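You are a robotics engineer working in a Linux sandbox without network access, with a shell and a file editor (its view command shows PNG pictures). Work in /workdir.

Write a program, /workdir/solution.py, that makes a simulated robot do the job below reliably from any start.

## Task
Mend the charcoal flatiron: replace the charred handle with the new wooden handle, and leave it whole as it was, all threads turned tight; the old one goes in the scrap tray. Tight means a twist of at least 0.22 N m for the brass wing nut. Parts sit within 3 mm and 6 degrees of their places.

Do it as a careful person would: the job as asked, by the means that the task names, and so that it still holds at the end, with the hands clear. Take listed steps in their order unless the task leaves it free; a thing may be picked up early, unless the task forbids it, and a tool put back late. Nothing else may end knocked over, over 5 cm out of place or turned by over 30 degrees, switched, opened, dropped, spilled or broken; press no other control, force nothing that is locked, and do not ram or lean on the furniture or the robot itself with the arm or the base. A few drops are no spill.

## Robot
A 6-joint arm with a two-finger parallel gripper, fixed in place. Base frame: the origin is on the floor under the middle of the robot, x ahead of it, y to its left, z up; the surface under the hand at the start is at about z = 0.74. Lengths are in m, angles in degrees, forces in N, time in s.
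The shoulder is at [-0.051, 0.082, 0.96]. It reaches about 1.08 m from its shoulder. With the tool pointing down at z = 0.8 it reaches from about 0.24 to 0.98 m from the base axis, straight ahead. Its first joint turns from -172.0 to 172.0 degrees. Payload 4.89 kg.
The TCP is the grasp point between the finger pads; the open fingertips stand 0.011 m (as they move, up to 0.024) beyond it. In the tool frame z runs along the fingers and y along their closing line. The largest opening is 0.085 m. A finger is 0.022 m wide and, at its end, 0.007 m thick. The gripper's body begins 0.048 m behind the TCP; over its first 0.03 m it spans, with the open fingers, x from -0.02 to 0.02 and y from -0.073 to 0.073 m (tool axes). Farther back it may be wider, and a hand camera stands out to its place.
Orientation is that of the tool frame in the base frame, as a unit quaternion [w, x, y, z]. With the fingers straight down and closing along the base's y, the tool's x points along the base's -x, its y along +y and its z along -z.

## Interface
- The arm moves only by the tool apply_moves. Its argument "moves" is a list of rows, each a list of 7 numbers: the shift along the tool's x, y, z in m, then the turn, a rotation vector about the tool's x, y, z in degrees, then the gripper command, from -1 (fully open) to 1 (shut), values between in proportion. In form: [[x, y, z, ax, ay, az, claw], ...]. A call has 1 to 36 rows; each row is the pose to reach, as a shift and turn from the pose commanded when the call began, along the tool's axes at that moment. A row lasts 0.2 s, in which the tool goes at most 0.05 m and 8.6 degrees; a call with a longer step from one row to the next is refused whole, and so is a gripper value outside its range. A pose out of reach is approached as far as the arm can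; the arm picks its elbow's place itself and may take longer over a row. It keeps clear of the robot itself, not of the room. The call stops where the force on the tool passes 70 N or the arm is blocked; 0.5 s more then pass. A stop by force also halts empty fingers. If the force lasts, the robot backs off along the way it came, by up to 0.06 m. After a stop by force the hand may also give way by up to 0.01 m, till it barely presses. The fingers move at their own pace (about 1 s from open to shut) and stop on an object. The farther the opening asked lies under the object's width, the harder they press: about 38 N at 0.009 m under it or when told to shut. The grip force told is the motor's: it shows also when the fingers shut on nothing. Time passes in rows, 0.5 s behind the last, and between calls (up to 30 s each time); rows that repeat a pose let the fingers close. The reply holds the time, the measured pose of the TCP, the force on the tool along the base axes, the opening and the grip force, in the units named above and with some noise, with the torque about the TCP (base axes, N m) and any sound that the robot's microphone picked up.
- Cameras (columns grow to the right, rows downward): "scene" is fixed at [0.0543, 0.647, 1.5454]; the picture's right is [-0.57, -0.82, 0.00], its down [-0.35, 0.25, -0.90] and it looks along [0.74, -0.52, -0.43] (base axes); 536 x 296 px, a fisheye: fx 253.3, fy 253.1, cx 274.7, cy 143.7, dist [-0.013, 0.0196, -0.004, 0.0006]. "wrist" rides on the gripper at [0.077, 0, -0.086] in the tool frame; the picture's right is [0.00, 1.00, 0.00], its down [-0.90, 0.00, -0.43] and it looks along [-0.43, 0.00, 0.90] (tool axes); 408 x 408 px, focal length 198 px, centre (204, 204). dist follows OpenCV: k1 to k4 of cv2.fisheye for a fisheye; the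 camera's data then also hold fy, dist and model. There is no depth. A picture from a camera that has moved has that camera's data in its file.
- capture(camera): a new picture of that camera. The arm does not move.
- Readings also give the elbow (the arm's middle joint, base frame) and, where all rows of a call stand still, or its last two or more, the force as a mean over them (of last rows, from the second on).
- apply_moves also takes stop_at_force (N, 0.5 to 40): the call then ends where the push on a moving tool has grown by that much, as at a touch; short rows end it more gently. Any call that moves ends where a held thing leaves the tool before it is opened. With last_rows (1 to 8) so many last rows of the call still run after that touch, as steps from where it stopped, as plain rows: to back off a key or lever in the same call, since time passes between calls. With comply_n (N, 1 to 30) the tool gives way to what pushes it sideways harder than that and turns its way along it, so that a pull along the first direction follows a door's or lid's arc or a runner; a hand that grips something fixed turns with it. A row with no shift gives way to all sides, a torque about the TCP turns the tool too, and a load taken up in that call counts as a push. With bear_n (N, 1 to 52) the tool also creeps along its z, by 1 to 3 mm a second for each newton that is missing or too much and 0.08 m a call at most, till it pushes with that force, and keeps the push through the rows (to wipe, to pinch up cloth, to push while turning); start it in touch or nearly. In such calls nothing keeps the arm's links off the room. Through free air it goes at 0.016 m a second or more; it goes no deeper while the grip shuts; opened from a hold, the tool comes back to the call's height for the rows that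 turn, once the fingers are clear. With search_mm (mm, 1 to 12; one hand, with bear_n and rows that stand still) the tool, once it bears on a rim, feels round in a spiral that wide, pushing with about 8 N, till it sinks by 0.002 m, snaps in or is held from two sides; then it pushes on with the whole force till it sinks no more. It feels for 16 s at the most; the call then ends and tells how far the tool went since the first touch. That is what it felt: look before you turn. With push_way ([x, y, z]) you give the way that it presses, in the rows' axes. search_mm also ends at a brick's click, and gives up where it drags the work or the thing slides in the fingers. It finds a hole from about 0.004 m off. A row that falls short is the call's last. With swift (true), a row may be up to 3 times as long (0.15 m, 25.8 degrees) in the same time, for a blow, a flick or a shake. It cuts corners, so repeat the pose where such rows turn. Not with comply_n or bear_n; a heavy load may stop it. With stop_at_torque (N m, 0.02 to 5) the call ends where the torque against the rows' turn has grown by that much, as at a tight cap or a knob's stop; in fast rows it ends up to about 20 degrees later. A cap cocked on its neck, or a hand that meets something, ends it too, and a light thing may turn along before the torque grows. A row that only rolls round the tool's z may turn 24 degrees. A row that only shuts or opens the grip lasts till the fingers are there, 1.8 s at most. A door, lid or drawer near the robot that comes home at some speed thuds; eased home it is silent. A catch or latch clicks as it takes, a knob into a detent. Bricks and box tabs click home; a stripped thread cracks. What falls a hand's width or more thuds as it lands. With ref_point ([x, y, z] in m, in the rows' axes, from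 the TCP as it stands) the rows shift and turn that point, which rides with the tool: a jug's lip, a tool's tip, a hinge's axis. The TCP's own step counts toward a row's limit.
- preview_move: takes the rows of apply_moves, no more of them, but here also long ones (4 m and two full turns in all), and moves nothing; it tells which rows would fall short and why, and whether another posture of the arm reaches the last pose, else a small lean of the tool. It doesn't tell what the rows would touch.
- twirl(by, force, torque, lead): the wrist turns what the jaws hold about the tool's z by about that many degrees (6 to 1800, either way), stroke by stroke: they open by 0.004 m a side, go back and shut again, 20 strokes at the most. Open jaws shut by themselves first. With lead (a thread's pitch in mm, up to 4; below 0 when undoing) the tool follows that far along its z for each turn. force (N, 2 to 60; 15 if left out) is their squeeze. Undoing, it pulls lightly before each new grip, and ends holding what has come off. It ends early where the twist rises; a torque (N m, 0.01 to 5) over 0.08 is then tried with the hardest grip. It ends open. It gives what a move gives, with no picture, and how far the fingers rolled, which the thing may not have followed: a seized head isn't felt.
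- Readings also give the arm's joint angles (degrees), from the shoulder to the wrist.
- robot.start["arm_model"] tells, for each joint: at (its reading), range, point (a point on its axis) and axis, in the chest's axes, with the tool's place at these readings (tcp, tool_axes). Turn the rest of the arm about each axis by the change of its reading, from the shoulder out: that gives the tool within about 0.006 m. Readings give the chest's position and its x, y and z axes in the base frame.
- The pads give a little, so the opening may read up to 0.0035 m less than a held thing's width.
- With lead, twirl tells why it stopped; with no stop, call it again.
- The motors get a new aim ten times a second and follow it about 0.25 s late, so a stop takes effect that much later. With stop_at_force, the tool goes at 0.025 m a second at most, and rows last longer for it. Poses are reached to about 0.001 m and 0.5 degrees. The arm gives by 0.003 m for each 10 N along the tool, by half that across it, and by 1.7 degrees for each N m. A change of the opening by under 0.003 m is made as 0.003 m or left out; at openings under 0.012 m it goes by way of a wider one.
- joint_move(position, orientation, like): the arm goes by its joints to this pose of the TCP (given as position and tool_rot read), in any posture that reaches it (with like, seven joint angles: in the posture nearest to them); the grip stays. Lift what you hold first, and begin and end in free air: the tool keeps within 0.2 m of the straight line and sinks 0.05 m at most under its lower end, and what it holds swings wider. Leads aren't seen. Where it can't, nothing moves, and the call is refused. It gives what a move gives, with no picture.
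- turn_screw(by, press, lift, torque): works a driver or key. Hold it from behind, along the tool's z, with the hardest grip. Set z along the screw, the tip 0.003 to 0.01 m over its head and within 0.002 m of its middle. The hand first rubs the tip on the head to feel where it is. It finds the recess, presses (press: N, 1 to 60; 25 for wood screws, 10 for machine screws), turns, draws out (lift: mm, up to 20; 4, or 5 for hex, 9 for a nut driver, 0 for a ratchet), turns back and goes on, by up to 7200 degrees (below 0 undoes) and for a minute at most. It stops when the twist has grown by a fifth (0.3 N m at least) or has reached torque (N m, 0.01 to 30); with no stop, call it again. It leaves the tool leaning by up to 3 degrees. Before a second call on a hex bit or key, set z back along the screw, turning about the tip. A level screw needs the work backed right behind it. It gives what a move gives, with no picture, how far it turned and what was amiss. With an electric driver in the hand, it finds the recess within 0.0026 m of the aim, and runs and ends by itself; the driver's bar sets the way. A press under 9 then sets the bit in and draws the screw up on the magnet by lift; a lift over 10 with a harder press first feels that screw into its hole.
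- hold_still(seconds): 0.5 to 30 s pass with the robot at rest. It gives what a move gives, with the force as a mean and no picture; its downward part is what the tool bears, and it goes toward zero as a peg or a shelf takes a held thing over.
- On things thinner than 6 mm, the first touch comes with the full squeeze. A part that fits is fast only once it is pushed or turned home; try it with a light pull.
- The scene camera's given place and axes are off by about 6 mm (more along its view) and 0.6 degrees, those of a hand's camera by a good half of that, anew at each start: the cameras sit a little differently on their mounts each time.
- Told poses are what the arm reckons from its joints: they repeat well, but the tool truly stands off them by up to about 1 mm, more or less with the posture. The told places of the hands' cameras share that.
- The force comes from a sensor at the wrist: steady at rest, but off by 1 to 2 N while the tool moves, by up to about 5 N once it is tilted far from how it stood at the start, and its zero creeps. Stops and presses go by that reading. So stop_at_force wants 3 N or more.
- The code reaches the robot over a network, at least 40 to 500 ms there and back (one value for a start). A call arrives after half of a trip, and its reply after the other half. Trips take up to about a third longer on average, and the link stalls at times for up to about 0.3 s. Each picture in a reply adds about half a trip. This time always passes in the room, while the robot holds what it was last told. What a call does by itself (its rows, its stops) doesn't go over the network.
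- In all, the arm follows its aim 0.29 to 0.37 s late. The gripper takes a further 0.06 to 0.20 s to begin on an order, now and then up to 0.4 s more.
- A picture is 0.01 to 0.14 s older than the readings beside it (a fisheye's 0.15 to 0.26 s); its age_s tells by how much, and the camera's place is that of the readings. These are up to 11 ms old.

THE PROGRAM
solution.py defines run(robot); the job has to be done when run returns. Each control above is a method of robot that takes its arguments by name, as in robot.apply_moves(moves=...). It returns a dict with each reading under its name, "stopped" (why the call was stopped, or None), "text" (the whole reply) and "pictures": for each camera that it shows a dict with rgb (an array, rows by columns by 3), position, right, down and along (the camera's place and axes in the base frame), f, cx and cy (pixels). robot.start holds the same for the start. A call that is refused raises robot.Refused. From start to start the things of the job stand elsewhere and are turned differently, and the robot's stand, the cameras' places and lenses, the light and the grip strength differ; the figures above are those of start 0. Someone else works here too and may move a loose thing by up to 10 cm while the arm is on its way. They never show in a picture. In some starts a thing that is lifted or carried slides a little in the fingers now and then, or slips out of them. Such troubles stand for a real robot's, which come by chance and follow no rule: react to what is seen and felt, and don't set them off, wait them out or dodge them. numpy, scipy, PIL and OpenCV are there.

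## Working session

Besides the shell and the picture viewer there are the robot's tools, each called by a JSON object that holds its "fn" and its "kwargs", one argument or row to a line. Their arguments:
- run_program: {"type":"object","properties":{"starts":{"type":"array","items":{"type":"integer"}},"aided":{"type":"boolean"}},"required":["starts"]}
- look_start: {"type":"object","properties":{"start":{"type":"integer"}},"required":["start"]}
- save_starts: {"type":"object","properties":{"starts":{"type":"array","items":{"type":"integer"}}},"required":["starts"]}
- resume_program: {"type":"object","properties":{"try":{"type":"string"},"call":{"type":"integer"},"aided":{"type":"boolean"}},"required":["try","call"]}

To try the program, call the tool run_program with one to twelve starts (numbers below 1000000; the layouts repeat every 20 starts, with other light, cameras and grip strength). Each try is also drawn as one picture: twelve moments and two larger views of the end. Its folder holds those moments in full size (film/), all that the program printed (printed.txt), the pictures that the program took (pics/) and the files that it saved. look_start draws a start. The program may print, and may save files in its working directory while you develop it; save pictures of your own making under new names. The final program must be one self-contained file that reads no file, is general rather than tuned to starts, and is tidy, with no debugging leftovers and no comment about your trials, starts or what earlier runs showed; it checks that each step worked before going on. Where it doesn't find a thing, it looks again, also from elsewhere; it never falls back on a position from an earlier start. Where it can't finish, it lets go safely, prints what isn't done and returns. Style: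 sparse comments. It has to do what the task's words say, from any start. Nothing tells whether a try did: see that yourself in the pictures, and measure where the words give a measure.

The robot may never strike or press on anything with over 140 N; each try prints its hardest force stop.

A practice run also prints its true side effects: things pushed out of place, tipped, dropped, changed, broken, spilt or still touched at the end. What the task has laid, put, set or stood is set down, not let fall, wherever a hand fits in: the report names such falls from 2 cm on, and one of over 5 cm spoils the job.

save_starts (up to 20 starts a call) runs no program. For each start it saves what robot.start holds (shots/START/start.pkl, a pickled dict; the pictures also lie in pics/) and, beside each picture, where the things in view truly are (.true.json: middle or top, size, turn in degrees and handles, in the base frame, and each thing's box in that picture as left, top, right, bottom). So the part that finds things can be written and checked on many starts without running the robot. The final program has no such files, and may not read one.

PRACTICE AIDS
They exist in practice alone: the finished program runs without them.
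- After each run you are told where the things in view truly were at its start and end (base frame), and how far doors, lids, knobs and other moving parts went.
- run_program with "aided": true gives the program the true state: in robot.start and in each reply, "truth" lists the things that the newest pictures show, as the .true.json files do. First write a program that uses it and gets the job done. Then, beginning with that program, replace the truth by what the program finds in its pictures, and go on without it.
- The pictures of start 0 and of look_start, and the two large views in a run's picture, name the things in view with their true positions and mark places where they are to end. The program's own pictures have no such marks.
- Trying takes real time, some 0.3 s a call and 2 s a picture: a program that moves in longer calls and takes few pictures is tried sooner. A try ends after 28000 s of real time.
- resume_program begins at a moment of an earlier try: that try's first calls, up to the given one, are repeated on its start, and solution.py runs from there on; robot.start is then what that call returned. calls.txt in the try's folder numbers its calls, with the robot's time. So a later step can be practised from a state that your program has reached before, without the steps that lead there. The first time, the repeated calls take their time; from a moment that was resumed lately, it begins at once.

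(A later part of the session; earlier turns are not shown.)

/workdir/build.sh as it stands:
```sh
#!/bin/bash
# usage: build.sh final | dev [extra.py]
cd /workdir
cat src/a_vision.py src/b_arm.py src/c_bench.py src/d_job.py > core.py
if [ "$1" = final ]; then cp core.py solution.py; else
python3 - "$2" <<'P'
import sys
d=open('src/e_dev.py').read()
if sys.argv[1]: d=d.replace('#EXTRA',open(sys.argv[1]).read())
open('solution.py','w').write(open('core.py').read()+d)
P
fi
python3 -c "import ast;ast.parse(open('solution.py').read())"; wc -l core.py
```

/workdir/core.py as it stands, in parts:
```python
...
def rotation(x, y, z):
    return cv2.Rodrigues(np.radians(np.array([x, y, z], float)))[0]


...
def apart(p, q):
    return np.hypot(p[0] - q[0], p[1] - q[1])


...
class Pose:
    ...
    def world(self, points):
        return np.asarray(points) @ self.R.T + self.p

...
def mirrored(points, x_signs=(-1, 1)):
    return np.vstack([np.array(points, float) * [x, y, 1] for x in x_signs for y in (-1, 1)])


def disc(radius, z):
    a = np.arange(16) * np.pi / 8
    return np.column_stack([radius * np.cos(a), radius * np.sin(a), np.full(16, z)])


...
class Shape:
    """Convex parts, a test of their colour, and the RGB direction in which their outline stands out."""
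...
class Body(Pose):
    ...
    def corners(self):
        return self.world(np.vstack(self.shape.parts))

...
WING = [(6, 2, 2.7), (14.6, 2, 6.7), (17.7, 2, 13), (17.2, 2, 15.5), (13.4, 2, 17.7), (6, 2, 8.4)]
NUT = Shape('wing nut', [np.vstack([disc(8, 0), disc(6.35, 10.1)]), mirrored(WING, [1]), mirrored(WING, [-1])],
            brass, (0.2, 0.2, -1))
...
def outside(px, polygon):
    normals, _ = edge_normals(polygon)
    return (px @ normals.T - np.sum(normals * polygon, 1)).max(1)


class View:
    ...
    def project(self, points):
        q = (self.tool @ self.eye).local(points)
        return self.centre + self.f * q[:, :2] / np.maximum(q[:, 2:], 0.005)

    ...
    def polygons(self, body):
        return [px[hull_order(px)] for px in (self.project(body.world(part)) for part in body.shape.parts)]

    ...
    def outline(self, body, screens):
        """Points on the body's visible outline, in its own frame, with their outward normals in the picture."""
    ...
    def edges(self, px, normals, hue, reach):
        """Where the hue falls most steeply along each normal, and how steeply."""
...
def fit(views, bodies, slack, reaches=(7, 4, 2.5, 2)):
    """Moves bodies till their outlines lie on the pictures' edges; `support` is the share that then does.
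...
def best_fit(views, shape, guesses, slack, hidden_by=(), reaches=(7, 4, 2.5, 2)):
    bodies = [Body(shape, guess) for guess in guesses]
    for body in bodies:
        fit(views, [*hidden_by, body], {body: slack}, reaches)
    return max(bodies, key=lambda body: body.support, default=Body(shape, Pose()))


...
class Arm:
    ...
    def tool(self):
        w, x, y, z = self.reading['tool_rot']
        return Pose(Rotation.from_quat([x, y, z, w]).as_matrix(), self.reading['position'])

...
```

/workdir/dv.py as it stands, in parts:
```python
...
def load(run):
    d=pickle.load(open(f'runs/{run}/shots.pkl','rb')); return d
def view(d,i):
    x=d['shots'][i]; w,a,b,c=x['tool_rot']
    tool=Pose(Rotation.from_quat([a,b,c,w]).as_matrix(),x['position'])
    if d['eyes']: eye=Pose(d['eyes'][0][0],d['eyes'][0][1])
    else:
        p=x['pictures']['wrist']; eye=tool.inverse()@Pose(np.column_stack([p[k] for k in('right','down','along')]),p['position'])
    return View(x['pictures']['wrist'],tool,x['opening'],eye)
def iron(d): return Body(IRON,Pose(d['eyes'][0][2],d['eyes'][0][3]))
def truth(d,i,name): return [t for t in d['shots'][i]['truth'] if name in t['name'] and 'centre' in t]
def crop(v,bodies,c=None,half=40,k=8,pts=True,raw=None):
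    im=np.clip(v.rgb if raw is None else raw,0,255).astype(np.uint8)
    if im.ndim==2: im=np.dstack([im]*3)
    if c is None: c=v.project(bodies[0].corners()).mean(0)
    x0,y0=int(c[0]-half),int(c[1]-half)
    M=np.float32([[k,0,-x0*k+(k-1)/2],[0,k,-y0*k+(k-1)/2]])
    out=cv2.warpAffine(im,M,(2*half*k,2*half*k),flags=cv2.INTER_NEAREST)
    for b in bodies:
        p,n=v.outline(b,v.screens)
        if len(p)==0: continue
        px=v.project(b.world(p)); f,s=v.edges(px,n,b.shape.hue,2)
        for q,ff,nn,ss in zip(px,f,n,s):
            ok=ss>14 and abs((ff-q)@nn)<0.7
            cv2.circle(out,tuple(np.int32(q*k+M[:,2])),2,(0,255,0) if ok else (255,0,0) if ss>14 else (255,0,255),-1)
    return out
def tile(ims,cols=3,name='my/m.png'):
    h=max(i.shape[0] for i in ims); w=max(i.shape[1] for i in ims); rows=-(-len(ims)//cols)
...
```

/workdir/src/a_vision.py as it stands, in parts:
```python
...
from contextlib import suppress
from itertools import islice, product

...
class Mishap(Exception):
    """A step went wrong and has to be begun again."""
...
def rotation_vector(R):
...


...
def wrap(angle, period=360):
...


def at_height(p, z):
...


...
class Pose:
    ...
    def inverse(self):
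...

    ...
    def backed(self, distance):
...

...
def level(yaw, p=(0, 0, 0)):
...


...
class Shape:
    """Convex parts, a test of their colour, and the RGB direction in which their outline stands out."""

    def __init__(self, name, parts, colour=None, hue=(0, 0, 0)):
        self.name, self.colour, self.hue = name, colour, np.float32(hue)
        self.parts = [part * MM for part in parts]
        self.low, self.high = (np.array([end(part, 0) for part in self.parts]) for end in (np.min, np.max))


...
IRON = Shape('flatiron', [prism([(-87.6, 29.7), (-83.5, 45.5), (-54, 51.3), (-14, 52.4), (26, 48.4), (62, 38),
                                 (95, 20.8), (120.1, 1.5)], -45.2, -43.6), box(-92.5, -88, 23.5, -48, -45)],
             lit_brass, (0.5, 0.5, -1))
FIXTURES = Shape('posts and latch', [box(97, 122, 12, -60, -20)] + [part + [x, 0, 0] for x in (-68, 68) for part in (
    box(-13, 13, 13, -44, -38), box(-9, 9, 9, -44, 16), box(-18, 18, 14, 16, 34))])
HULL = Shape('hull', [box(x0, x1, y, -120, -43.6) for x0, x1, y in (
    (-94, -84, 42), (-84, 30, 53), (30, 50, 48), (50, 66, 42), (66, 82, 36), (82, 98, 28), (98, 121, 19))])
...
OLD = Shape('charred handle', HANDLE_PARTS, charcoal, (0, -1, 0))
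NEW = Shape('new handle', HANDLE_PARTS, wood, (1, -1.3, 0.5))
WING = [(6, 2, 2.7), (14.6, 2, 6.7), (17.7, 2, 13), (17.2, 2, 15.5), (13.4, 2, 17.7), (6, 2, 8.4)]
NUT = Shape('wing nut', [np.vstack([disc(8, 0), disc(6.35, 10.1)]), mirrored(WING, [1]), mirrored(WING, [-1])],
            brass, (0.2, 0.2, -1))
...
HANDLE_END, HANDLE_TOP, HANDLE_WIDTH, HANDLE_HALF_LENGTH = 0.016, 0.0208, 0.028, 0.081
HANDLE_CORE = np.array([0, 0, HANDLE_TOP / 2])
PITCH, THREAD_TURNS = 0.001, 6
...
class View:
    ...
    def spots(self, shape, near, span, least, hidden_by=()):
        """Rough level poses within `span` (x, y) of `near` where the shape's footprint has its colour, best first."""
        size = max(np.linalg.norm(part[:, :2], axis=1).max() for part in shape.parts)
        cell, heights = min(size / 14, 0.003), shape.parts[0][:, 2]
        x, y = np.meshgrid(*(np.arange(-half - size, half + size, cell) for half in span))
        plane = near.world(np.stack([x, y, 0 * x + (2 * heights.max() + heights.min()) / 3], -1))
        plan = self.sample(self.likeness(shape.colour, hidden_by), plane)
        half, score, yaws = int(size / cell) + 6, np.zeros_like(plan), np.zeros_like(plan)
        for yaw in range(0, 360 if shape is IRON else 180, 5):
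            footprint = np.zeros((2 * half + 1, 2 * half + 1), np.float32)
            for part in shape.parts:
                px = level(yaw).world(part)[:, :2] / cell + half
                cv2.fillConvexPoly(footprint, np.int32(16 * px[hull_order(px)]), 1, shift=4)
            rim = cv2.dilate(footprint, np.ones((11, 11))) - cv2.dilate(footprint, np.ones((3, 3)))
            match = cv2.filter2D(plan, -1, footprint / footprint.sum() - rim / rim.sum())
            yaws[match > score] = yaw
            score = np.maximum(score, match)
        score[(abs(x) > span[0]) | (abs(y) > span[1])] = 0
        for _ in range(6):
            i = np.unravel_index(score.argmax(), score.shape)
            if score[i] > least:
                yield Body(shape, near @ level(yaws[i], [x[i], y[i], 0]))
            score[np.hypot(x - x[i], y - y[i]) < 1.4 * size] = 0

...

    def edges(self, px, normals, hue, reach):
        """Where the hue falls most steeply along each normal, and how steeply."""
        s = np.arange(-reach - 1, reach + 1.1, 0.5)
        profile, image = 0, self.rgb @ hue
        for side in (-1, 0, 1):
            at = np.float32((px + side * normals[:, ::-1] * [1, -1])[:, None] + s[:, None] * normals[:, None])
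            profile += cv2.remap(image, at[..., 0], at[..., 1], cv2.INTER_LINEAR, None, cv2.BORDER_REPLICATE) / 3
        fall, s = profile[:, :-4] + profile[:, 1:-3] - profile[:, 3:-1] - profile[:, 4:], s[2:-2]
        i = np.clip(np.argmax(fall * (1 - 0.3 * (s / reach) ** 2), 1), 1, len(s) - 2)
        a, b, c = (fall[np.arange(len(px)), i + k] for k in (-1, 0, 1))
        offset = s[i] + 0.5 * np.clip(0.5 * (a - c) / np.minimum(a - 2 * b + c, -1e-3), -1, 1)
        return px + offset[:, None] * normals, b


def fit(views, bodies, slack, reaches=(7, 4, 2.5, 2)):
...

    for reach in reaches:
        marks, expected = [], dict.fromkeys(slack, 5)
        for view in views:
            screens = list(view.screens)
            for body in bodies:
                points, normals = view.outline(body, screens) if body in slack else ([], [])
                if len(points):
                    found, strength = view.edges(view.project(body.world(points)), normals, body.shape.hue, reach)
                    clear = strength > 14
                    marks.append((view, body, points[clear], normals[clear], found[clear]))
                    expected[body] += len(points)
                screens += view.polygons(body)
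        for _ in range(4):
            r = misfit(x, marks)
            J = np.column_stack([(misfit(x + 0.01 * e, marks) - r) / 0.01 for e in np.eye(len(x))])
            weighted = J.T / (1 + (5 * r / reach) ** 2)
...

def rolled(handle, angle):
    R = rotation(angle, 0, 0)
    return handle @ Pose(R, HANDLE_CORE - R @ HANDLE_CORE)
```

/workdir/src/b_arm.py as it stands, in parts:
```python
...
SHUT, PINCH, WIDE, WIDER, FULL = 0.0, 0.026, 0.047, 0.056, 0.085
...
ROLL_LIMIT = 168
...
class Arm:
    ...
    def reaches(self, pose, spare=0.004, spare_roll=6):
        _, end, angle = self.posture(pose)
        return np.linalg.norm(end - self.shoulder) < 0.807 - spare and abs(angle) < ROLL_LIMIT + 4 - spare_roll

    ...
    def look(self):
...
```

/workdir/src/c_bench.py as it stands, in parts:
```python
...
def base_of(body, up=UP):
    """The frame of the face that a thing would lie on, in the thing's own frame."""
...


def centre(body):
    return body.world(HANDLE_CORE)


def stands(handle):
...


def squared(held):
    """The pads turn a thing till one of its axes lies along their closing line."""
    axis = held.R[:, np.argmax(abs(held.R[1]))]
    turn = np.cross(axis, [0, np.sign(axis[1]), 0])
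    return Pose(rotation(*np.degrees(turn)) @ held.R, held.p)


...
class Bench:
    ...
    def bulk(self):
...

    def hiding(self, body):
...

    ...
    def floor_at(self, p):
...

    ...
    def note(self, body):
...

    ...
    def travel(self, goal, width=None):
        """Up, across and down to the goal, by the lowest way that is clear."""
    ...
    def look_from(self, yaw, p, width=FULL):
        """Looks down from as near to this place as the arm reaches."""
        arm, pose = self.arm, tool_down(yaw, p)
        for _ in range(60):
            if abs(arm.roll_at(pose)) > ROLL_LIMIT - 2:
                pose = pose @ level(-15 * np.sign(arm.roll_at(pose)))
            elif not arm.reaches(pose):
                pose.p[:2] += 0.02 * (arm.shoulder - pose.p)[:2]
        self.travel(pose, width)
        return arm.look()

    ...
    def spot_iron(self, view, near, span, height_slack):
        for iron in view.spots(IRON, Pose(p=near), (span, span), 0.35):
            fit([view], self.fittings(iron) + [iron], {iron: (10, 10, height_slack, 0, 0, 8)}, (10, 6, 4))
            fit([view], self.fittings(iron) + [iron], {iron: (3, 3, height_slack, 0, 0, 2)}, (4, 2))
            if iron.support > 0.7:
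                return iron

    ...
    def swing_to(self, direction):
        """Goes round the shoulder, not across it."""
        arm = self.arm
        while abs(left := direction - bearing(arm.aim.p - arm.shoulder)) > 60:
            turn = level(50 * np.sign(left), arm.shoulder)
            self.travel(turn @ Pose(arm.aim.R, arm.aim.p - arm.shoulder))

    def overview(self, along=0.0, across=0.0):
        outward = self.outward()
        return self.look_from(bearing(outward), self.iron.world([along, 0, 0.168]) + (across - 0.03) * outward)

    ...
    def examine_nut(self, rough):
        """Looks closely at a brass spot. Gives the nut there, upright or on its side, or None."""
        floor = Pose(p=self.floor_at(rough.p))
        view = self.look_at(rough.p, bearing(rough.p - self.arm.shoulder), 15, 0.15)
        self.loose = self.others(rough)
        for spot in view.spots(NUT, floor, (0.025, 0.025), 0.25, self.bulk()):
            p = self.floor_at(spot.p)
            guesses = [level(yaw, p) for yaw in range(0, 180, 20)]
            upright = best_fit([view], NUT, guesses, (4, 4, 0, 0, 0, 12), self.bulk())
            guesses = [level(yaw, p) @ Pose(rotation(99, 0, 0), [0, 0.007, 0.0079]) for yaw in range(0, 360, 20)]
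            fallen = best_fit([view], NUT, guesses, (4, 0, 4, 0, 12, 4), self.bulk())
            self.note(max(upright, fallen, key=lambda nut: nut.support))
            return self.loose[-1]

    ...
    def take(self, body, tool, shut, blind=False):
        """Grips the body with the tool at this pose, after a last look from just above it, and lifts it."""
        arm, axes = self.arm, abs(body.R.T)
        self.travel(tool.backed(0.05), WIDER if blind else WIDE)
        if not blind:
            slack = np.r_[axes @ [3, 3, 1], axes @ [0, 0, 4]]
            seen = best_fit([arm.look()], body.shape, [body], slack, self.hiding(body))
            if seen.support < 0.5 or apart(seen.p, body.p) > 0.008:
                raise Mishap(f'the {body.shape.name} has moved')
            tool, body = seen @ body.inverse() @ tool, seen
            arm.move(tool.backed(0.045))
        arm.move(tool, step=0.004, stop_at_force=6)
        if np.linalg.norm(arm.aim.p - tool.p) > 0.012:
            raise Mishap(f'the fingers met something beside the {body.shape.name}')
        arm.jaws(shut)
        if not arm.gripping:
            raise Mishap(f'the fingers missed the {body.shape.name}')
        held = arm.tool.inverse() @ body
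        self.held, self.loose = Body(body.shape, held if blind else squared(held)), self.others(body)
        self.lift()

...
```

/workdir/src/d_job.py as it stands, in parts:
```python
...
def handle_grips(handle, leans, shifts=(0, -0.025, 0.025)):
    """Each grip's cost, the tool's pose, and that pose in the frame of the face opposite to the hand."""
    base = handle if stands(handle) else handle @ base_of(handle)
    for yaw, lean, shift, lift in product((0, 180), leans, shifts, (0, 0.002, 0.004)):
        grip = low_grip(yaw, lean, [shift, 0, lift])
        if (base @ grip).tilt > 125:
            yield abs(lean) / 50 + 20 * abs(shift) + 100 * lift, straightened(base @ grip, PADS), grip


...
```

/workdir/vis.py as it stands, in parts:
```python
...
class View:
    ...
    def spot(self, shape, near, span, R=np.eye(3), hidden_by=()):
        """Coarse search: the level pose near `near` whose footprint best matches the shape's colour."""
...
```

```bash
cd /workdir && cat > nuts.py <<'E'
from dv import *
def cases(runs,tags=('examine_nut','take.look')):
    for run in runs:
        d=load(run)
        for i,s in enumerate(d['shots']):
            if any(t in s['tag'] for t in tags) and 'nut' in s['tag']:
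                T=[t for t in truth(d,i,'nut') if t['centre'][2]<0.85]
                if T:
                    v=view(d,i); T=min(T,key=lambda t:apart(t['centre'],v.tool.p)); yield run,i,v,T,iron(d)
def true_guesses(T):
    c=np.array([0,0,.009])
    return [Pose(p=T['centre'])@Pose(rotation(0,0,T['yaw']+y)@rotation(T['tilt'],0,0))@Pose(p=-c) for y in (0,180)]
if __name__=='__main__':
    ims=[]
    for run,i,v,T,I in cases(['015_start2','015_start6','015_start17']):
        b=best_fit([v],NUT,true_guesses(T),(2,2,2,3,3,3),reaches=(3,2,2))
        print(run,i,T['tilt'],round(b.support,2),round(b.tilt,1),np.round(b.corners()[:,2].min()*1000,1),T['size'])
        if T['tilt']>0: ims.append(crop(v,[b],half=30,k=7))
    tile(ims[::3][:12],4)
E
python3 nuts.py | awk 'NR%2'
```

```text
015_start2 13 0 0.79 0.8 752.4 [0.036, 0.016, 0.019]
015_start2 18 0 0.77 0.8 751.9 [0.036, 0.016, 0.019]
015_start2 23 97 0.55 98.2 752.2 [0.036, 0.016, 0.019]
015_start2 27 97 0.52 97.3 751.7 [0.036, 0.016, 0.019]
015_start2 31 0 0.77 0.1 751.5 [0.036, 0.016, 0.019]
015_start2 38 180 0.61 178.2 750.8 [0.036, 0.016, 0.019]
015_start2 44 180 0.69 179.1 751.3 [0.036, 0.016, 0.019]
015_start2 50 180 0.59 178.5 751.4 [0.036, 0.016, 0.019]
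015_start6 16 0 0.88 2.4 751.4 [0.036, 0.016, 0.019]
015_start6 23 118 0.75 117.7 751.3 [0.036, 0.016, 0.019]
015_start6 33 121 0.62 120.9 751.3 [0.036, 0.016, 0.019]
015_start6 41 97 0.69 94.9 752.6 [0.036, 0.016, 0.019]
015_start6 45 97 0.66 98.0 752.0 [0.036, 0.016, 0.019]
015_start6 49 97 0.73 94.1 752.1 [0.036, 0.016, 0.019]
015_start6 53 97 0.64 97.9 752.1 [0.036, 0.016, 0.019]
015_start6 57 97 0.69 93.9 751.9 [0.036, 0.016, 0.019]
015_start6 61 97 0.69 98.2 752.1 [0.036, 0.016, 0.019]
015_start17 13 0 0.75 1.0 751.5 [0.036, 0.016, 0.019]
015_start17 18 97 0.51 97.2 751.7 [0.036, 0.016, 0.019]
015_start17 24 97 0.45 96.6 751.9 [0.036, 0.016, 0.019]
015_start17 28 97 0.59 97.7 750.8 [0.036, 0.016, 0.019]
015_start17 34 0 0.58 1.0 751.1 [0.036, 0.016, 0.019]
015_start17 38 0 0.78 0.7 751.1 [0.036, 0.016, 0.019]
015_start17 45 121 0.71 121.5 751.5 [0.036, 0.016, 0.019]
```

View /workdir/my/m.png

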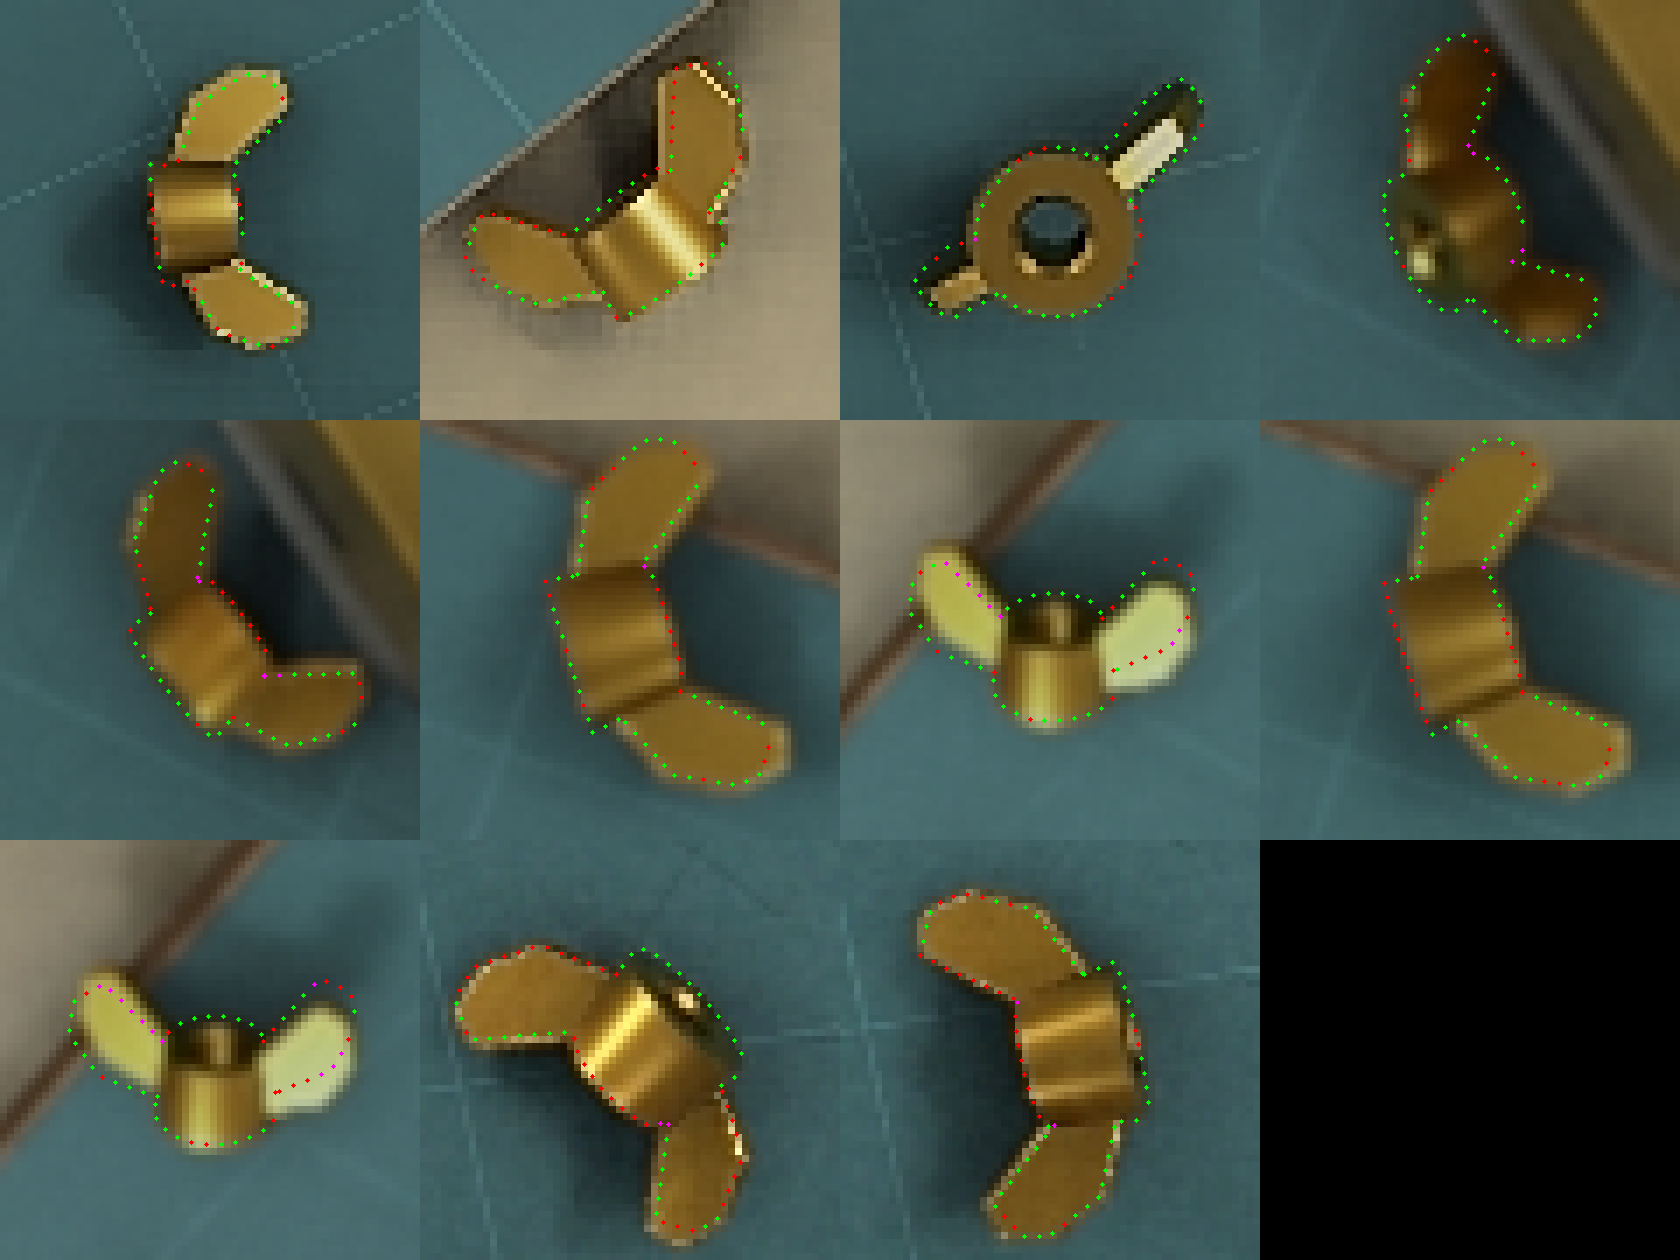

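```bash
cd /workdir && cat > nutshape.py <<'E'
from nuts import *
from scipy.optimize import least_squares
def shape(q):
    r0,r1,h,t=q[:4]; W=[(x,t,z) for x,z in q[4:].reshape(-1,2)]
    return Shape('wing nut',[np.vstack([disc(r0,0),disc(r1,h)]),mirrored(W,[1]),mirrored(W,[-1])],brass,(0.2,0.2,-1))
q0=np.array([8,6.35,10.1,2, 6,2,14.6,6.2,18,13.5,17.5,17,13.4,18.5,6,9.]); q=q0.copy()
C=list(cases(['015_start2','015_start6','015_start17']))
C=[c for k,c in enumerate(C) if not (c[0]=='015_start6' and c[1]>46)]
B=[]
for run,i,v,T,I in C:
    c=Pose(p=[0,0,.009])
    G=[g@Pose(rotation(0,0,r)) for g in true_guesses(T) for r in ((0,) if T['tilt']!=97 else (-17,17))]
    B.append(best_fit([v],shape(q),G,(1,1,1,2,2,4),reaches=(3,2,2)))
for it in range(4):
    S=shape(q); F=[]
    for (run,i,v,T,I),b in zip(C,B):
        b.shape=S; fit([v],[b],{b:(.5,.5,.5,1,1,2)},(2,2))
        p,n=v.outline(b,v.screens); f,s=v.edges(v.project(b.world(p)),n,S.hue,2); F.append(f[s>14])
    print(it,np.round(q,1),np.mean([b.support for b in B]).round(3))
    def res(q):
        S=shape(q); r=[(q-q0)*1.5]
        for (run,i,v,T,I),b,f in zip(C,B,F): r.append(np.min([outside(f,P) for P in v.polygons(Body(S,b))],0))
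        return np.concatenate(r)
    q=least_squares(res,q,loss='cauchy',f_scale=0.5,diff_step=1e-2,max_nfev=8).x
for (run,i,v,T,I),b in zip(C,B): print(run[4:],i,T['tilt'],round(b.support,2),'tilt',round(b.tilt),'roll',round(np.degrees(np.arcsin(b.R[2,0]))),'low',np.round([b.world(p)[:,2].min()*1000 for p in b.shape.parts],1),'pz',round(b.p[2]*1000,1))
tile([crop(c[2],[b],half=30,k=7) for c,b in zip(C,B) if c[3]['tilt']>0][::2][:12],4)
E
python3 nutshape.py
```

```text
0 [ 8.   6.4 10.1  2.   6.   2.  14.6  6.2 18.  13.5 17.5 17.  13.4 18.5
  6.   9. ] 0.696
1 [ 7.9  6.3 10.   1.8  6.   2.1 14.7  6.3 17.7 12.5 17.4 16.8 13.6 18.6
  6.2  9. ] 0.72
2 [ 7.9  6.3  9.9  1.8  6.   2.3 14.7  6.3 17.7 13.  17.4 16.8 13.6 18.6
  6.8  9.8] 0.723
3 [ 7.9  6.4  9.8  1.8  6.   2.4 14.6  6.2 17.6 12.6 17.4 16.7 13.6 18.5
  7.2 10.4] 0.718
start2 13 0 0.79 tilt 1 roll -1 low [751.8 754.2 754.4] pz 751.9
start2 14 0 0.82 tilt 1 roll 0 low [751.6 754.1 754. ] pz 751.6
start2 18 0 0.84 tilt 1 roll -1 low [751.7 754.2 754.3] pz 751.8
start2 19 0 0.77 tilt 1 roll 0 low [751.6 754.1 754.1] pz 751.7
start2 23 97 0.64 tilt 97 roll 12 low [752.7 759.  753. ] pz 760.4
start2 26 97 0.74 tilt 97 roll 9 low [752.4 758.2 753.6] pz 760.1
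start2 27 97 0.79 tilt 97 roll -17 low [751.9 750.8 758.9] pz 759.7
start2 30 0 0.78 tilt 0 roll 0 low [751.2 753.7 753.7] pz 751.3
start2 31 0 0.74 tilt 1 roll 1 low [751.5 754.  753.9] pz 751.6
start2 35 97 0.79 tilt 96 roll -14 low [740.5 740.5 747.1] pz 748.2
start2 38 180 0.49 tilt 179 roll 1 low [759.4 751.1 750.6] pz 769.3
start2 41 180 0.67 tilt 179 roll 1 low [759.7 751.3 750.9] pz 769.6
start2 44 180 0.73 tilt 179 roll 1 low [759.5 751.2 750.7] pz 769.4
start2 47 180 0.62 tilt 180 roll 0 low [759.7 751.1 751. ] pz 769.6
start2 50 180 0.62 tilt 179 roll 1 low [759.8 751.6 750.9] pz 769.7
start6 13 0 0.86 tilt 2 roll -1 low [751.1 753.6 753.8] pz 751.3
start6 16 0 0.88 tilt 2 roll 1 low [751.2 753.9 753.7] pz 751.5
start6 17 0 0.88 tilt 2 roll 0 low [751.3 754.  753.9] pz 751.6
start6 23 118 0.68 tilt 118 roll 1 low [751.4 751.7 751.1] pz 761.7
start6 28 121 0.68 tilt 121 roll -3 low [751.6 750.5 751.8] pz 762.1
start6 33 121 0.67 tilt 121 roll -3 low [751.7 750.5 751.8] pz 762.2
start6 38 97 0.6 tilt 99 roll -17 low [752.4 751.  759. ] pz 760.2
start6 41 97 0.73 tilt 96 roll -14 low [751.9 751.7 758.6] pz 759.6
start6 42 97 0.68 tilt 98 roll -22 low [751.4 748.8 758.9] pz 759.2
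start6 45 97 0.68 tilt 98 roll -14 low [751.9 751.5 758.3] pz 759.6
start6 46 97 0.57 tilt 97 roll -21 low [751.4 749.3 758.8] pz 759.2
start17 13 0 0.78 tilt 1 roll 0 low [751.3 753.8 753.9] pz 751.5
start17 14 0 0.74 tilt 0 roll 0 low [751.5 753.9 753.9] pz 751.5
start17 18 97 0.73 tilt 97 roll 17 low [752.2 759.1 751.1] pz 760.0
start17 21 97 0.78 tilt 95 roll 14 low [751.6 758.5 752. ] pz 759.4
start17 24 97 0.74 tilt 96 roll 16 low [751.3 758.4 751. ] pz 759.1
start17 27 97 0.63 tilt 95 roll 17 low [751.5 758.9 751.1] pz 759.3
start17 28 97 0.84 tilt 98 roll 18 low [751.  758.  749.6] pz 758.8
start17 31 97 0.57 tilt 95 roll 14 low [751.8 758.8 752.3] pz 759.6
start17 34 0 0.66 tilt 1 roll 1 low [751.2 753.7 753.6] pz 751.2
start17 37 0 0.77 tilt 1 roll -1 low [751.7 754.1 754.2] pz 751.8
start17 38 0 0.74 tilt 0 roll 0 low [751.3 753.8 753.8] pz 751.4
start17 42 121 0.71 tilt 122 roll -1 low [740.5 739.7 740. ] pz 751.0
start17 45 121 0.59 tilt 121 roll -1 low [752.3 751.8 752. ] pz 762.8
```

View /workdir/my/m.png

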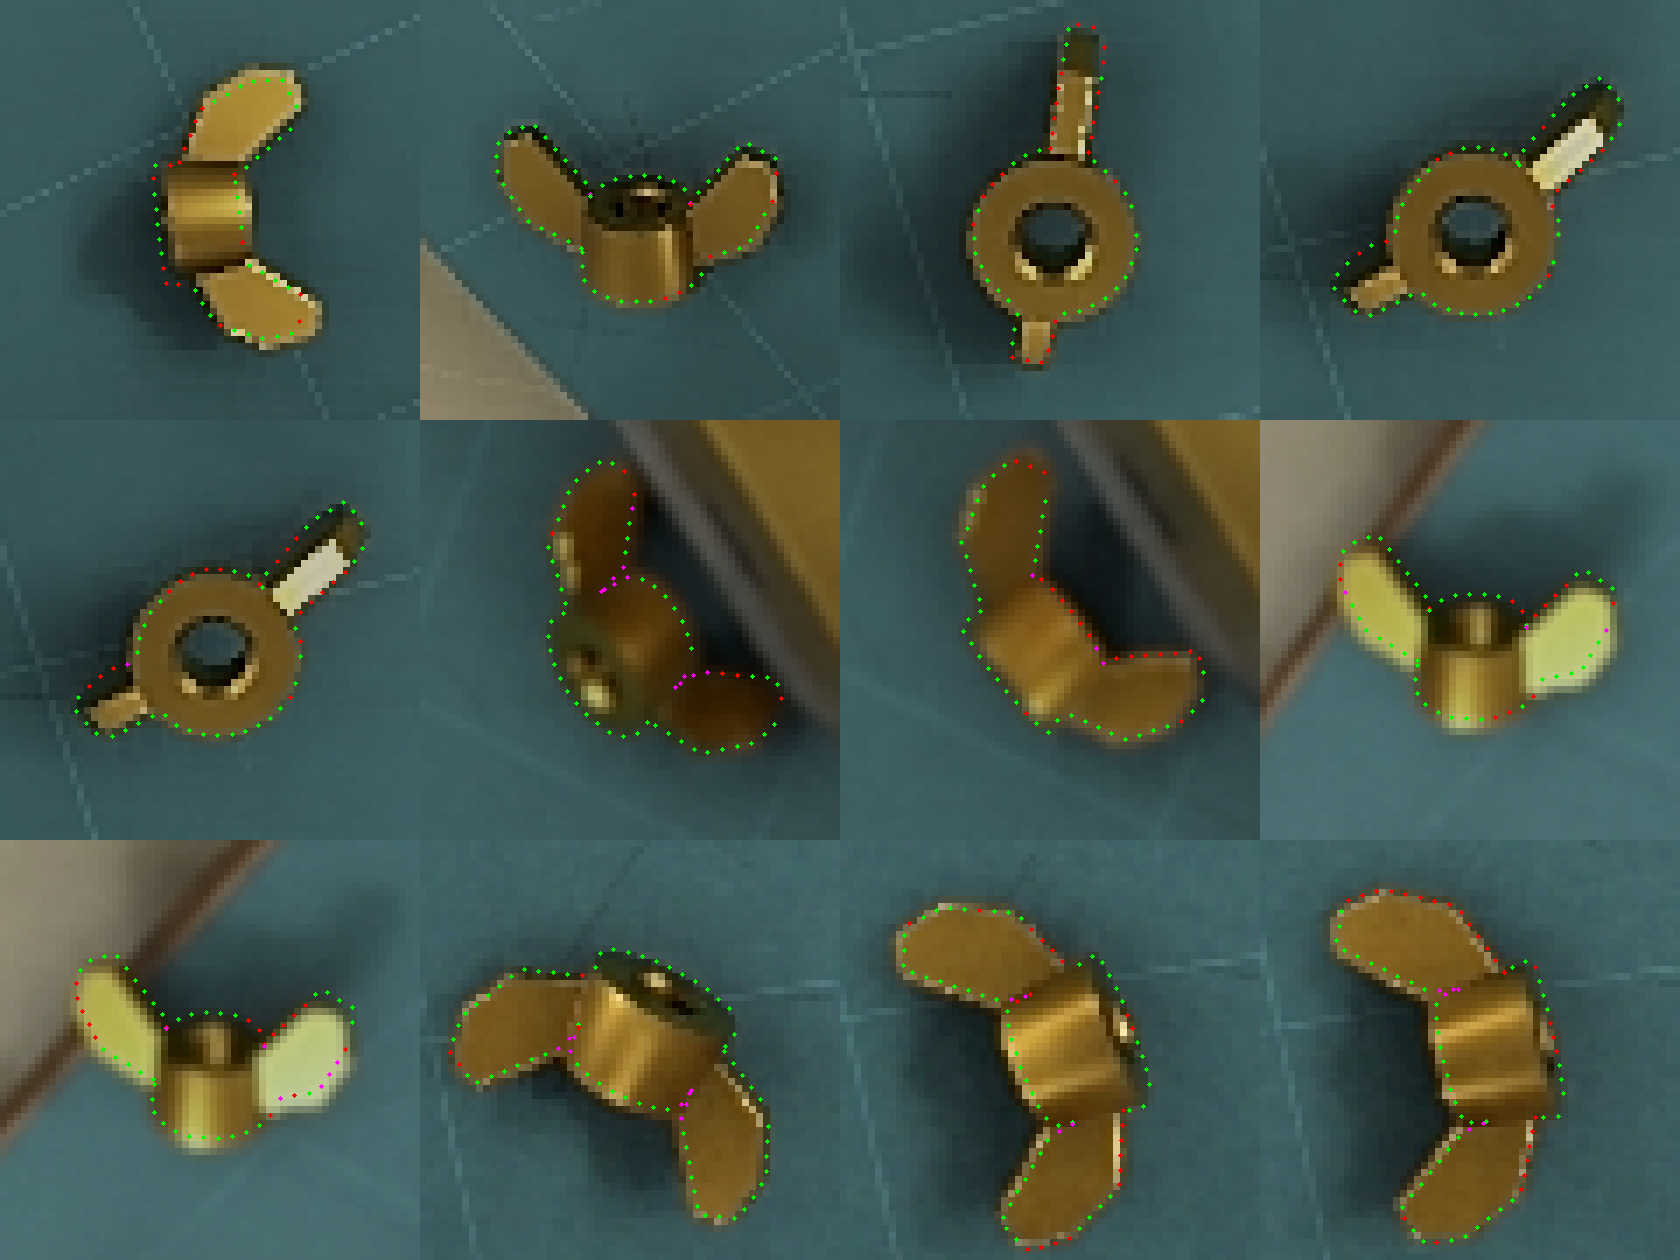

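```bash
cd /workdir && python3 - <<'E'
import re
def sub(f,a,b,n=1):
    s=open(f).read(); assert s.count(a)>=1,(f,a); assert n==0 or s.count(a)==n,(f,a,s.count(a)); open(f,'w').write(s.replace(a,b))
A,B,C,D='src/a_vision.py','src/b_arm.py','src/c_bench.py','src/d_job.py'
sub(A,'''"""Convex parts, a test of their colour, and the RGB direction in which their outline stands out."""

    def __init__(self, name, parts, colour=None, hue=(0, 0, 0)):
        self.name, self.colour, self.hue = name, colour, np.float32(hue)''','''"""Convex parts, a test of their colour, and the RGB directions in which their outline stands out."""

    def __init__(self, name, parts, colour=None, *hues):
        self.name, self.colour, self.hues = name, colour, np.float32(hues).T''')
sub(A,"wood, (1, -1.3, 0.5))","wood, (1, -1.3, 0.5), (0.1, -0.25, -0.25))")
sub(A,"WING = [(6, 2, 2.7), (14.6, 2, 6.7), (17.7, 2, 13), (17.2, 2, 15.5), (13.4, 2, 17.7), (6, 2, 8.4)]","WING = [(x, 1.9, z) for x, z in ((6, 2.3), (14.7, 6.3), (17.7, 12.7), (17.4, 16.7), (13.6, 18.6), (6, 8.9))]")
sub(A,"disc(8, 0), disc(6.35, 10.1)","disc(7.9, 0), disc(6.35, 10)")
sub(A,'''def edges(self, px, normals, hue, reach):
        """Where the hue falls most steeply along each normal, and how steeply."""
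        s = np.arange(-reach - 1, reach + 1.1, 0.5)
        profile, image = 0, self.rgb @ hue
''','''def edges(self, px, normals, hues, reach):
        """Where one of the hues falls most steeply along each normal, and how steeply."""
        s, profile = np.arange(-reach - 1, reach + 1.1, 0.5), 0
''')
sub(A,'''profile += cv2.remap(image, at[..., 0], at[..., 1], cv2.INTER_LINEAR, None, cv2.BORDER_REPLICATE) / 3
        fall, s = profile[:, :-4] + profile[:, 1:-3] - profile[:, 3:-1] - profile[:, 4:], s[2:-2]''','''profile += cv2.remap(self.rgb, at[..., 0], at[..., 1], cv2.INTER_LINEAR, None, cv2.BORDER_REPLICATE) / 3
        fall, s = ((profile[:, :-4] + profile[:, 1:-3] - profile[:, 3:-1] - profile[:, 4:]) @ hues).max(-1), s[2:-2]''')
sub(A,"body.shape.hue, reach)","body.shape.hues, reach)")
sub(A,"for yaw in range(0, 360 if shape is IRON else 180, 5):","for yaw in range(0, 180, 5):")
sub(A,'''def rolled(handle, angle):
    R = rotation(angle, 0, 0)
    return handle @ Pose(R, HANDLE_CORE - R @ HANDLE_CORE)
''','''def rolled(handle, angle):
    R = rotation(angle, 0, 0)
    return handle @ Pose(R, CORE - R @ CORE)


def resting_nuts():
    """The ways that a wing nut comes to rest round the origin: on its foot, on its side, on its wings."""
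    for tilt, roll in ((0, 0), (97, 15), (97, -15), (121, 0), (180, 0)):
        R = rotation(tilt, 0, 0) @ rotation(0, 0, roll)
        corners = Body(NUT, Pose(R)).corners()
        rest = Pose(R, -at_height(R @ [0, 0, 0.008], corners[:, 2].min()))
        yield [level(yaw) @ rest for yaw in range(0, 360 if tilt % 180 else 180, 20)]
''')
for f in (A,C,D): sub(f,'HANDLE_CORE','CORE',0)
sub(A,"CORE = np.array([0, 0, HANDLE_TOP / 2])","CORE = np.array([0, 0, HANDLE_TOP / 2])  # the middle of a handle, and about that of a nut")
sub(B,'''        return np.linalg.norm(end - self.shoulder) < 0.807 - spare and abs(angle) < ROLL_LIMIT + 4 - spare_roll''',
'''        folded = apart(end, self.shoulder) < np.interp(end[2] - self.shoulder[2], (0, 0.4), (0.23, 0.35))
        stretched = np.linalg.norm(end - self.shoulder) > 0.807 - spare
        return not (folded or stretched) and abs(angle) < ROLL_LIMIT + 4 - spare_roll''')
sub(C,'''                pose.p[:2] += 0.02 * (arm.shoulder - pose.p)[:2]''','''                pose.p[:2] += 0.02 * (arm.shoulder - pose.p)[:2] * np.sign(apart(pose.p, arm.shoulder) - 0.55)''')
sub(C,'''        for iron in view.spots(IRON, Pose(p=near), (span, span), 0.35):
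            fit(''','''        spots = [view.spots(IRON, level(yaw, near), (span, span), 0.3) for yaw in (0, 180)]
        for iron in chain([Body(IRON, self.iron)] if self.iron else [], *spots):
            fit(''')
sub(A,"from itertools import islice, product","from itertools import chain, islice, product")
sub(C,'''    """The pads turn a thing till one of its axes lies along their closing line."""
    axis = held.R[:, np.argmax(abs(held.R[1]))]
    turn = np.cross(axis, [0, np.sign(axis[1]), 0])
    return Pose(rotation(*np.degrees(turn)) @ held.R, held.p)''','''    """The pads centre a thing and turn it till one of its axes lies along their closing line."""
    axis = held.R[:, np.argmax(abs(held.R[1]))]
    R = Rotation.align_vectors([[0, np.sign(axis[1]), 0]], [axis])[0].as_matrix() @ held.R
    return Pose(R, held.world(CORE) * [1, 0, 1] - R @ CORE)''')
sub(D,'''    base = handle if stands(handle) else handle @ base_of(handle)
''','''    flat = rolled(handle, wrap(np.degrees(np.arctan2(-handle.R[2, 1], handle.R[2, 2])), 90))
    base = handle if stands(handle) else flat @ base_of(Body(handle.shape, flat))
''')
sub(C,'''        """Looks closely at a brass spot. Gives the nut there, upright or on its side, or None."""''','''        """Looks closely at a brass spot and gives the nut there, if there is one."""''')
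sub(C,'''            p = self.floor_at(spot.p)
            guesses = [level(yaw, p) for yaw in range(0, 180, 20)]
            upright = best_fit([view], NUT, guesses, (4, 4, 0, 0, 0, 12), self.bulk())
            guesses = [level(yaw, p) @ Pose(rotation(99, 0, 0), [0, 0.007, 0.0079]) for yaw in range(0, 360, 20)]
            fallen = best_fit([view], NUT, guesses, (4, 0, 4, 0, 12, 4), self.bulk())
            self.note(max(upright, fallen, key=lambda nut: nut.support))
            return self.loose[-1]''','''            floor = Pose(p=self.floor_at(spot.p))
            nuts = [best_fit([view], NUT, [floor @ rest for rest in rests], level_slack(rests[0], 4, 12), self.bulk())
                    for rests in resting_nuts()]
            self.note(max(nuts, key=lambda nut: nut.support))
            return self.loose[-1]''')
sub(C,'''def centre(body):''','''def level_slack(pose, shift, turn):
    """The slack, along a body's own axes, that lets it slide and turn on a level surface."""
    upright = abs(pose.R[2])
    return np.r_[shift * np.sqrt(np.maximum(1 - upright ** 2, 0.01)), turn * upright]


def centre(body):''')
sub(C,'''        arm, axes = self.arm, abs(body.R.T)
        self.travel(tool.backed(0.05), WIDER if blind else WIDE)
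        if not blind:
            slack = np.r_[axes @ [3, 3, 1], axes @ [0, 0, 4]]
            seen = best_fit([arm.look()], body.shape, [body], slack, self.hiding(body))
            if seen.support < 0.5 or apart(seen.p, body.p) > 0.008:
                raise Mishap(f'the {body.shape.name} has moved')
            tool, body = seen @ body.inverse() @ tool, seen''','''        arm = self.arm
        self.travel(tool.backed(0.05), WIDER if blind else WIDE)
        if not blind:
            seen = best_fit([arm.look()], body.shape, [body], level_slack(body, 3, 4), self.hiding(body))
            if seen.support < 0.45 or apart(seen.p, body.p) > 0.008:
                raise Mishap(f'the {body.shape.name} has moved')
            turn = level(rotation_vector(seen.R @ body.R.T)[2], at_height(centre(seen), centre(body)[2]))
            tool, body = turn @ Pose(tool.R, tool.p - centre(body)), seen''')
E
sed -i 's/b.shape.hue,/b.shape.hues,/' dv.py; sed -i 's/S.hue,/S.hues,/' nutshape.py; ./build.sh dev
cat > t9.py <<'E'
from nuts import *
import time
class J(Bench):
    def __init__(s): pass
for run,i,v,T,I in cases(['015_start2','015_start6','015_start17'],('examine_nut',)):
    t=time.time()
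    z=T['foot_top_z'][0]
    sp=next(v.spots(NUT,Pose(p=at_height(T['centre'],z)),(.025,.025),.25),None)
    if not sp: print(run,i,'no spot'); continue
    fl=Pose(p=sp.p); bulk=[Body(HULL,I),Body(FIXTURES,I)]
    N=[best_fit([v],NUT,[fl@r for r in rests],level_slack(rests[0],4,12),bulk) for rests in resting_nuts()]
    b=max(N,key=lambda n:n.support)
    print(run[4:],i,T['tilt'],[round(float(n.support),2) for n in N],round(b.tilt),np.round((b.world([0,0,.0093])-T['centre'])*1000,1),round(time.time()-t,1))
E
python3 t9.py
```

```text
1329 core.py
start2 13 0 [0.82, 0.31, 0.3, 0.3, 0.41] 0 [ 0.1 -0.2  0.3] 1.2
start2 18 0 [0.79, 0.27, 0.27, 0.33, 0.43] 0 [-0.1 -0.7  0.3] 1.2
start2 23 97 [0.42, 0.6, 0.61, 0.63, 0.36] 120 [ 0.9  0.8 -6.2] 1.2
start2 26 97 [0.47, 0.58, 0.64, 0.54, 0.32] 102 [ 0.7  1.  -5.8] 1.2
start2 30 0 [0.81, 0.37, 0.3, 0.39, 0.4] 0 [ 0.3 -0.6  0.2] 1.2
start2 35 97 [0.32, 0.6, 0.65, 0.55, 0.33] 95 [ 1.   0.8 -5. ] 1.4
start2 38 180 [0.46, 0.27, 0.26, 0.39, 0.55] 180 [ 0.4 -0.   0.2] 1.2
start2 41 180 [0.31, 0.28, 0.29, 0.37, 0.71] 180 [ 0.3 -0.2  0.3] 1.2
start2 44 180 [0.32, 0.25, 0.29, 0.42, 0.78] 180 [-0.2 -0.6  0.2] 1.5
start2 47 180 [0.29, 0.27, 0.3, 0.42, 0.71] 180 [ 0.4 -0.9  0.3] 1.2
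start2 50 180 [0.34, 0.25, 0.31, 0.41, 0.69] 180 [ 0.4 -0.   0.3] 1.2
start6 13 0 [0.84, 0.49, 0.56, 0.74, 0.29] 0 [-0.1 -0.4  0.2] 1.2
start6 16 0 [0.72, 0.31, 0.24, 0.34, 0.38] 0 [ 0.4 -0.9  0.2] 1.2
start6 23 118 [0.28, 0.55, 0.52, 0.8, 0.42] 121 [ 0.4 -1.3 -5.5] 1.1
start6 28 121 [0.31, 0.47, 0.5, 0.77, 0.38] 120 [ 0.7 -0.2 -4.8] 1.1
start6 33 121 [0.29, 0.43, 0.44, 0.71, 0.38] 120 [ 0.8 -0.5 -5. ] 1.1
start6 38 97 [0.33, 0.73, 0.7, 0.69, 0.37] 96 [ 0.4 -0.8 -5.9] 1.1
start6 41 97 [0.3, 0.56, 0.74, 0.37, 0.31] 95 [ 0.7 -0.4 -5.9] 1.3
start6 45 97 [0.31, 0.56, 0.64, 0.44, 0.36] 96 [ 1.4  0.4 -7.8] 1.4
start6 49 97 [0.27, 0.64, 0.7, 0.37, 0.29] 96 [ 1.5  0.5 -7. ] 1.2
start6 53 97 [0.27, 0.58, 0.69, 0.38, 0.28] 96 [ 1.8  0.6 -7.7] 1.2
start6 57 97 [0.25, 0.61, 0.69, 0.47, 0.32] 96 [ 1.5  0.4 -7.7] 1.2
start6 61 97 [0.27, 0.54, 0.65, 0.44, 0.29] 96 [ 1.3  0.4 -7.7] 1.2
start17 13 0 [0.73, 0.34, 0.26, 0.34, 0.35] 0 [ 0.1 -1.   0.3] 1.2
start17 18 97 [0.43, 0.78, 0.61, 0.46, 0.4] 93 [ 1.1 -0.5 -6.1] 1.2
start17 21 97 [0.35, 0.68, 0.56, 0.54, 0.38] 95 [ 0.4  0.5 -4.9] 1.2
start17 24 97 [0.33, 0.77, 0.57, 0.47, 0.32] 98 [-0.5  0.5 -5.3] 1.1
start17 27 97 [0.38, 0.71, 0.56, 0.55, 0.35] 90 [ 0.8  0.4 -5. ] 1.1
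start17 31 97 [0.35, 0.68, 0.6, 0.51, 0.3] 92 [ 0.6  1.2 -5.5] 1.2
start17 34 0 [0.7, 0.4, 0.39, 0.35, 0.38] 0 [ 0.  -0.8  0.3] 1.2
start17 37 0 [0.78, 0.28, 0.32, 0.34, 0.34] 0 [ 0.7 -0.7  0.3] 1.1
start17 42 121 [0.33, 0.47, 0.39, 0.71, 0.33] 121 [ 1.1  0.7 -2.2] 1.4
start17 45 121 [0.3, 0.41, 0.43, 0.66, 0.42] 121 [ 0.4  0.1 -4. ] 1.2
```

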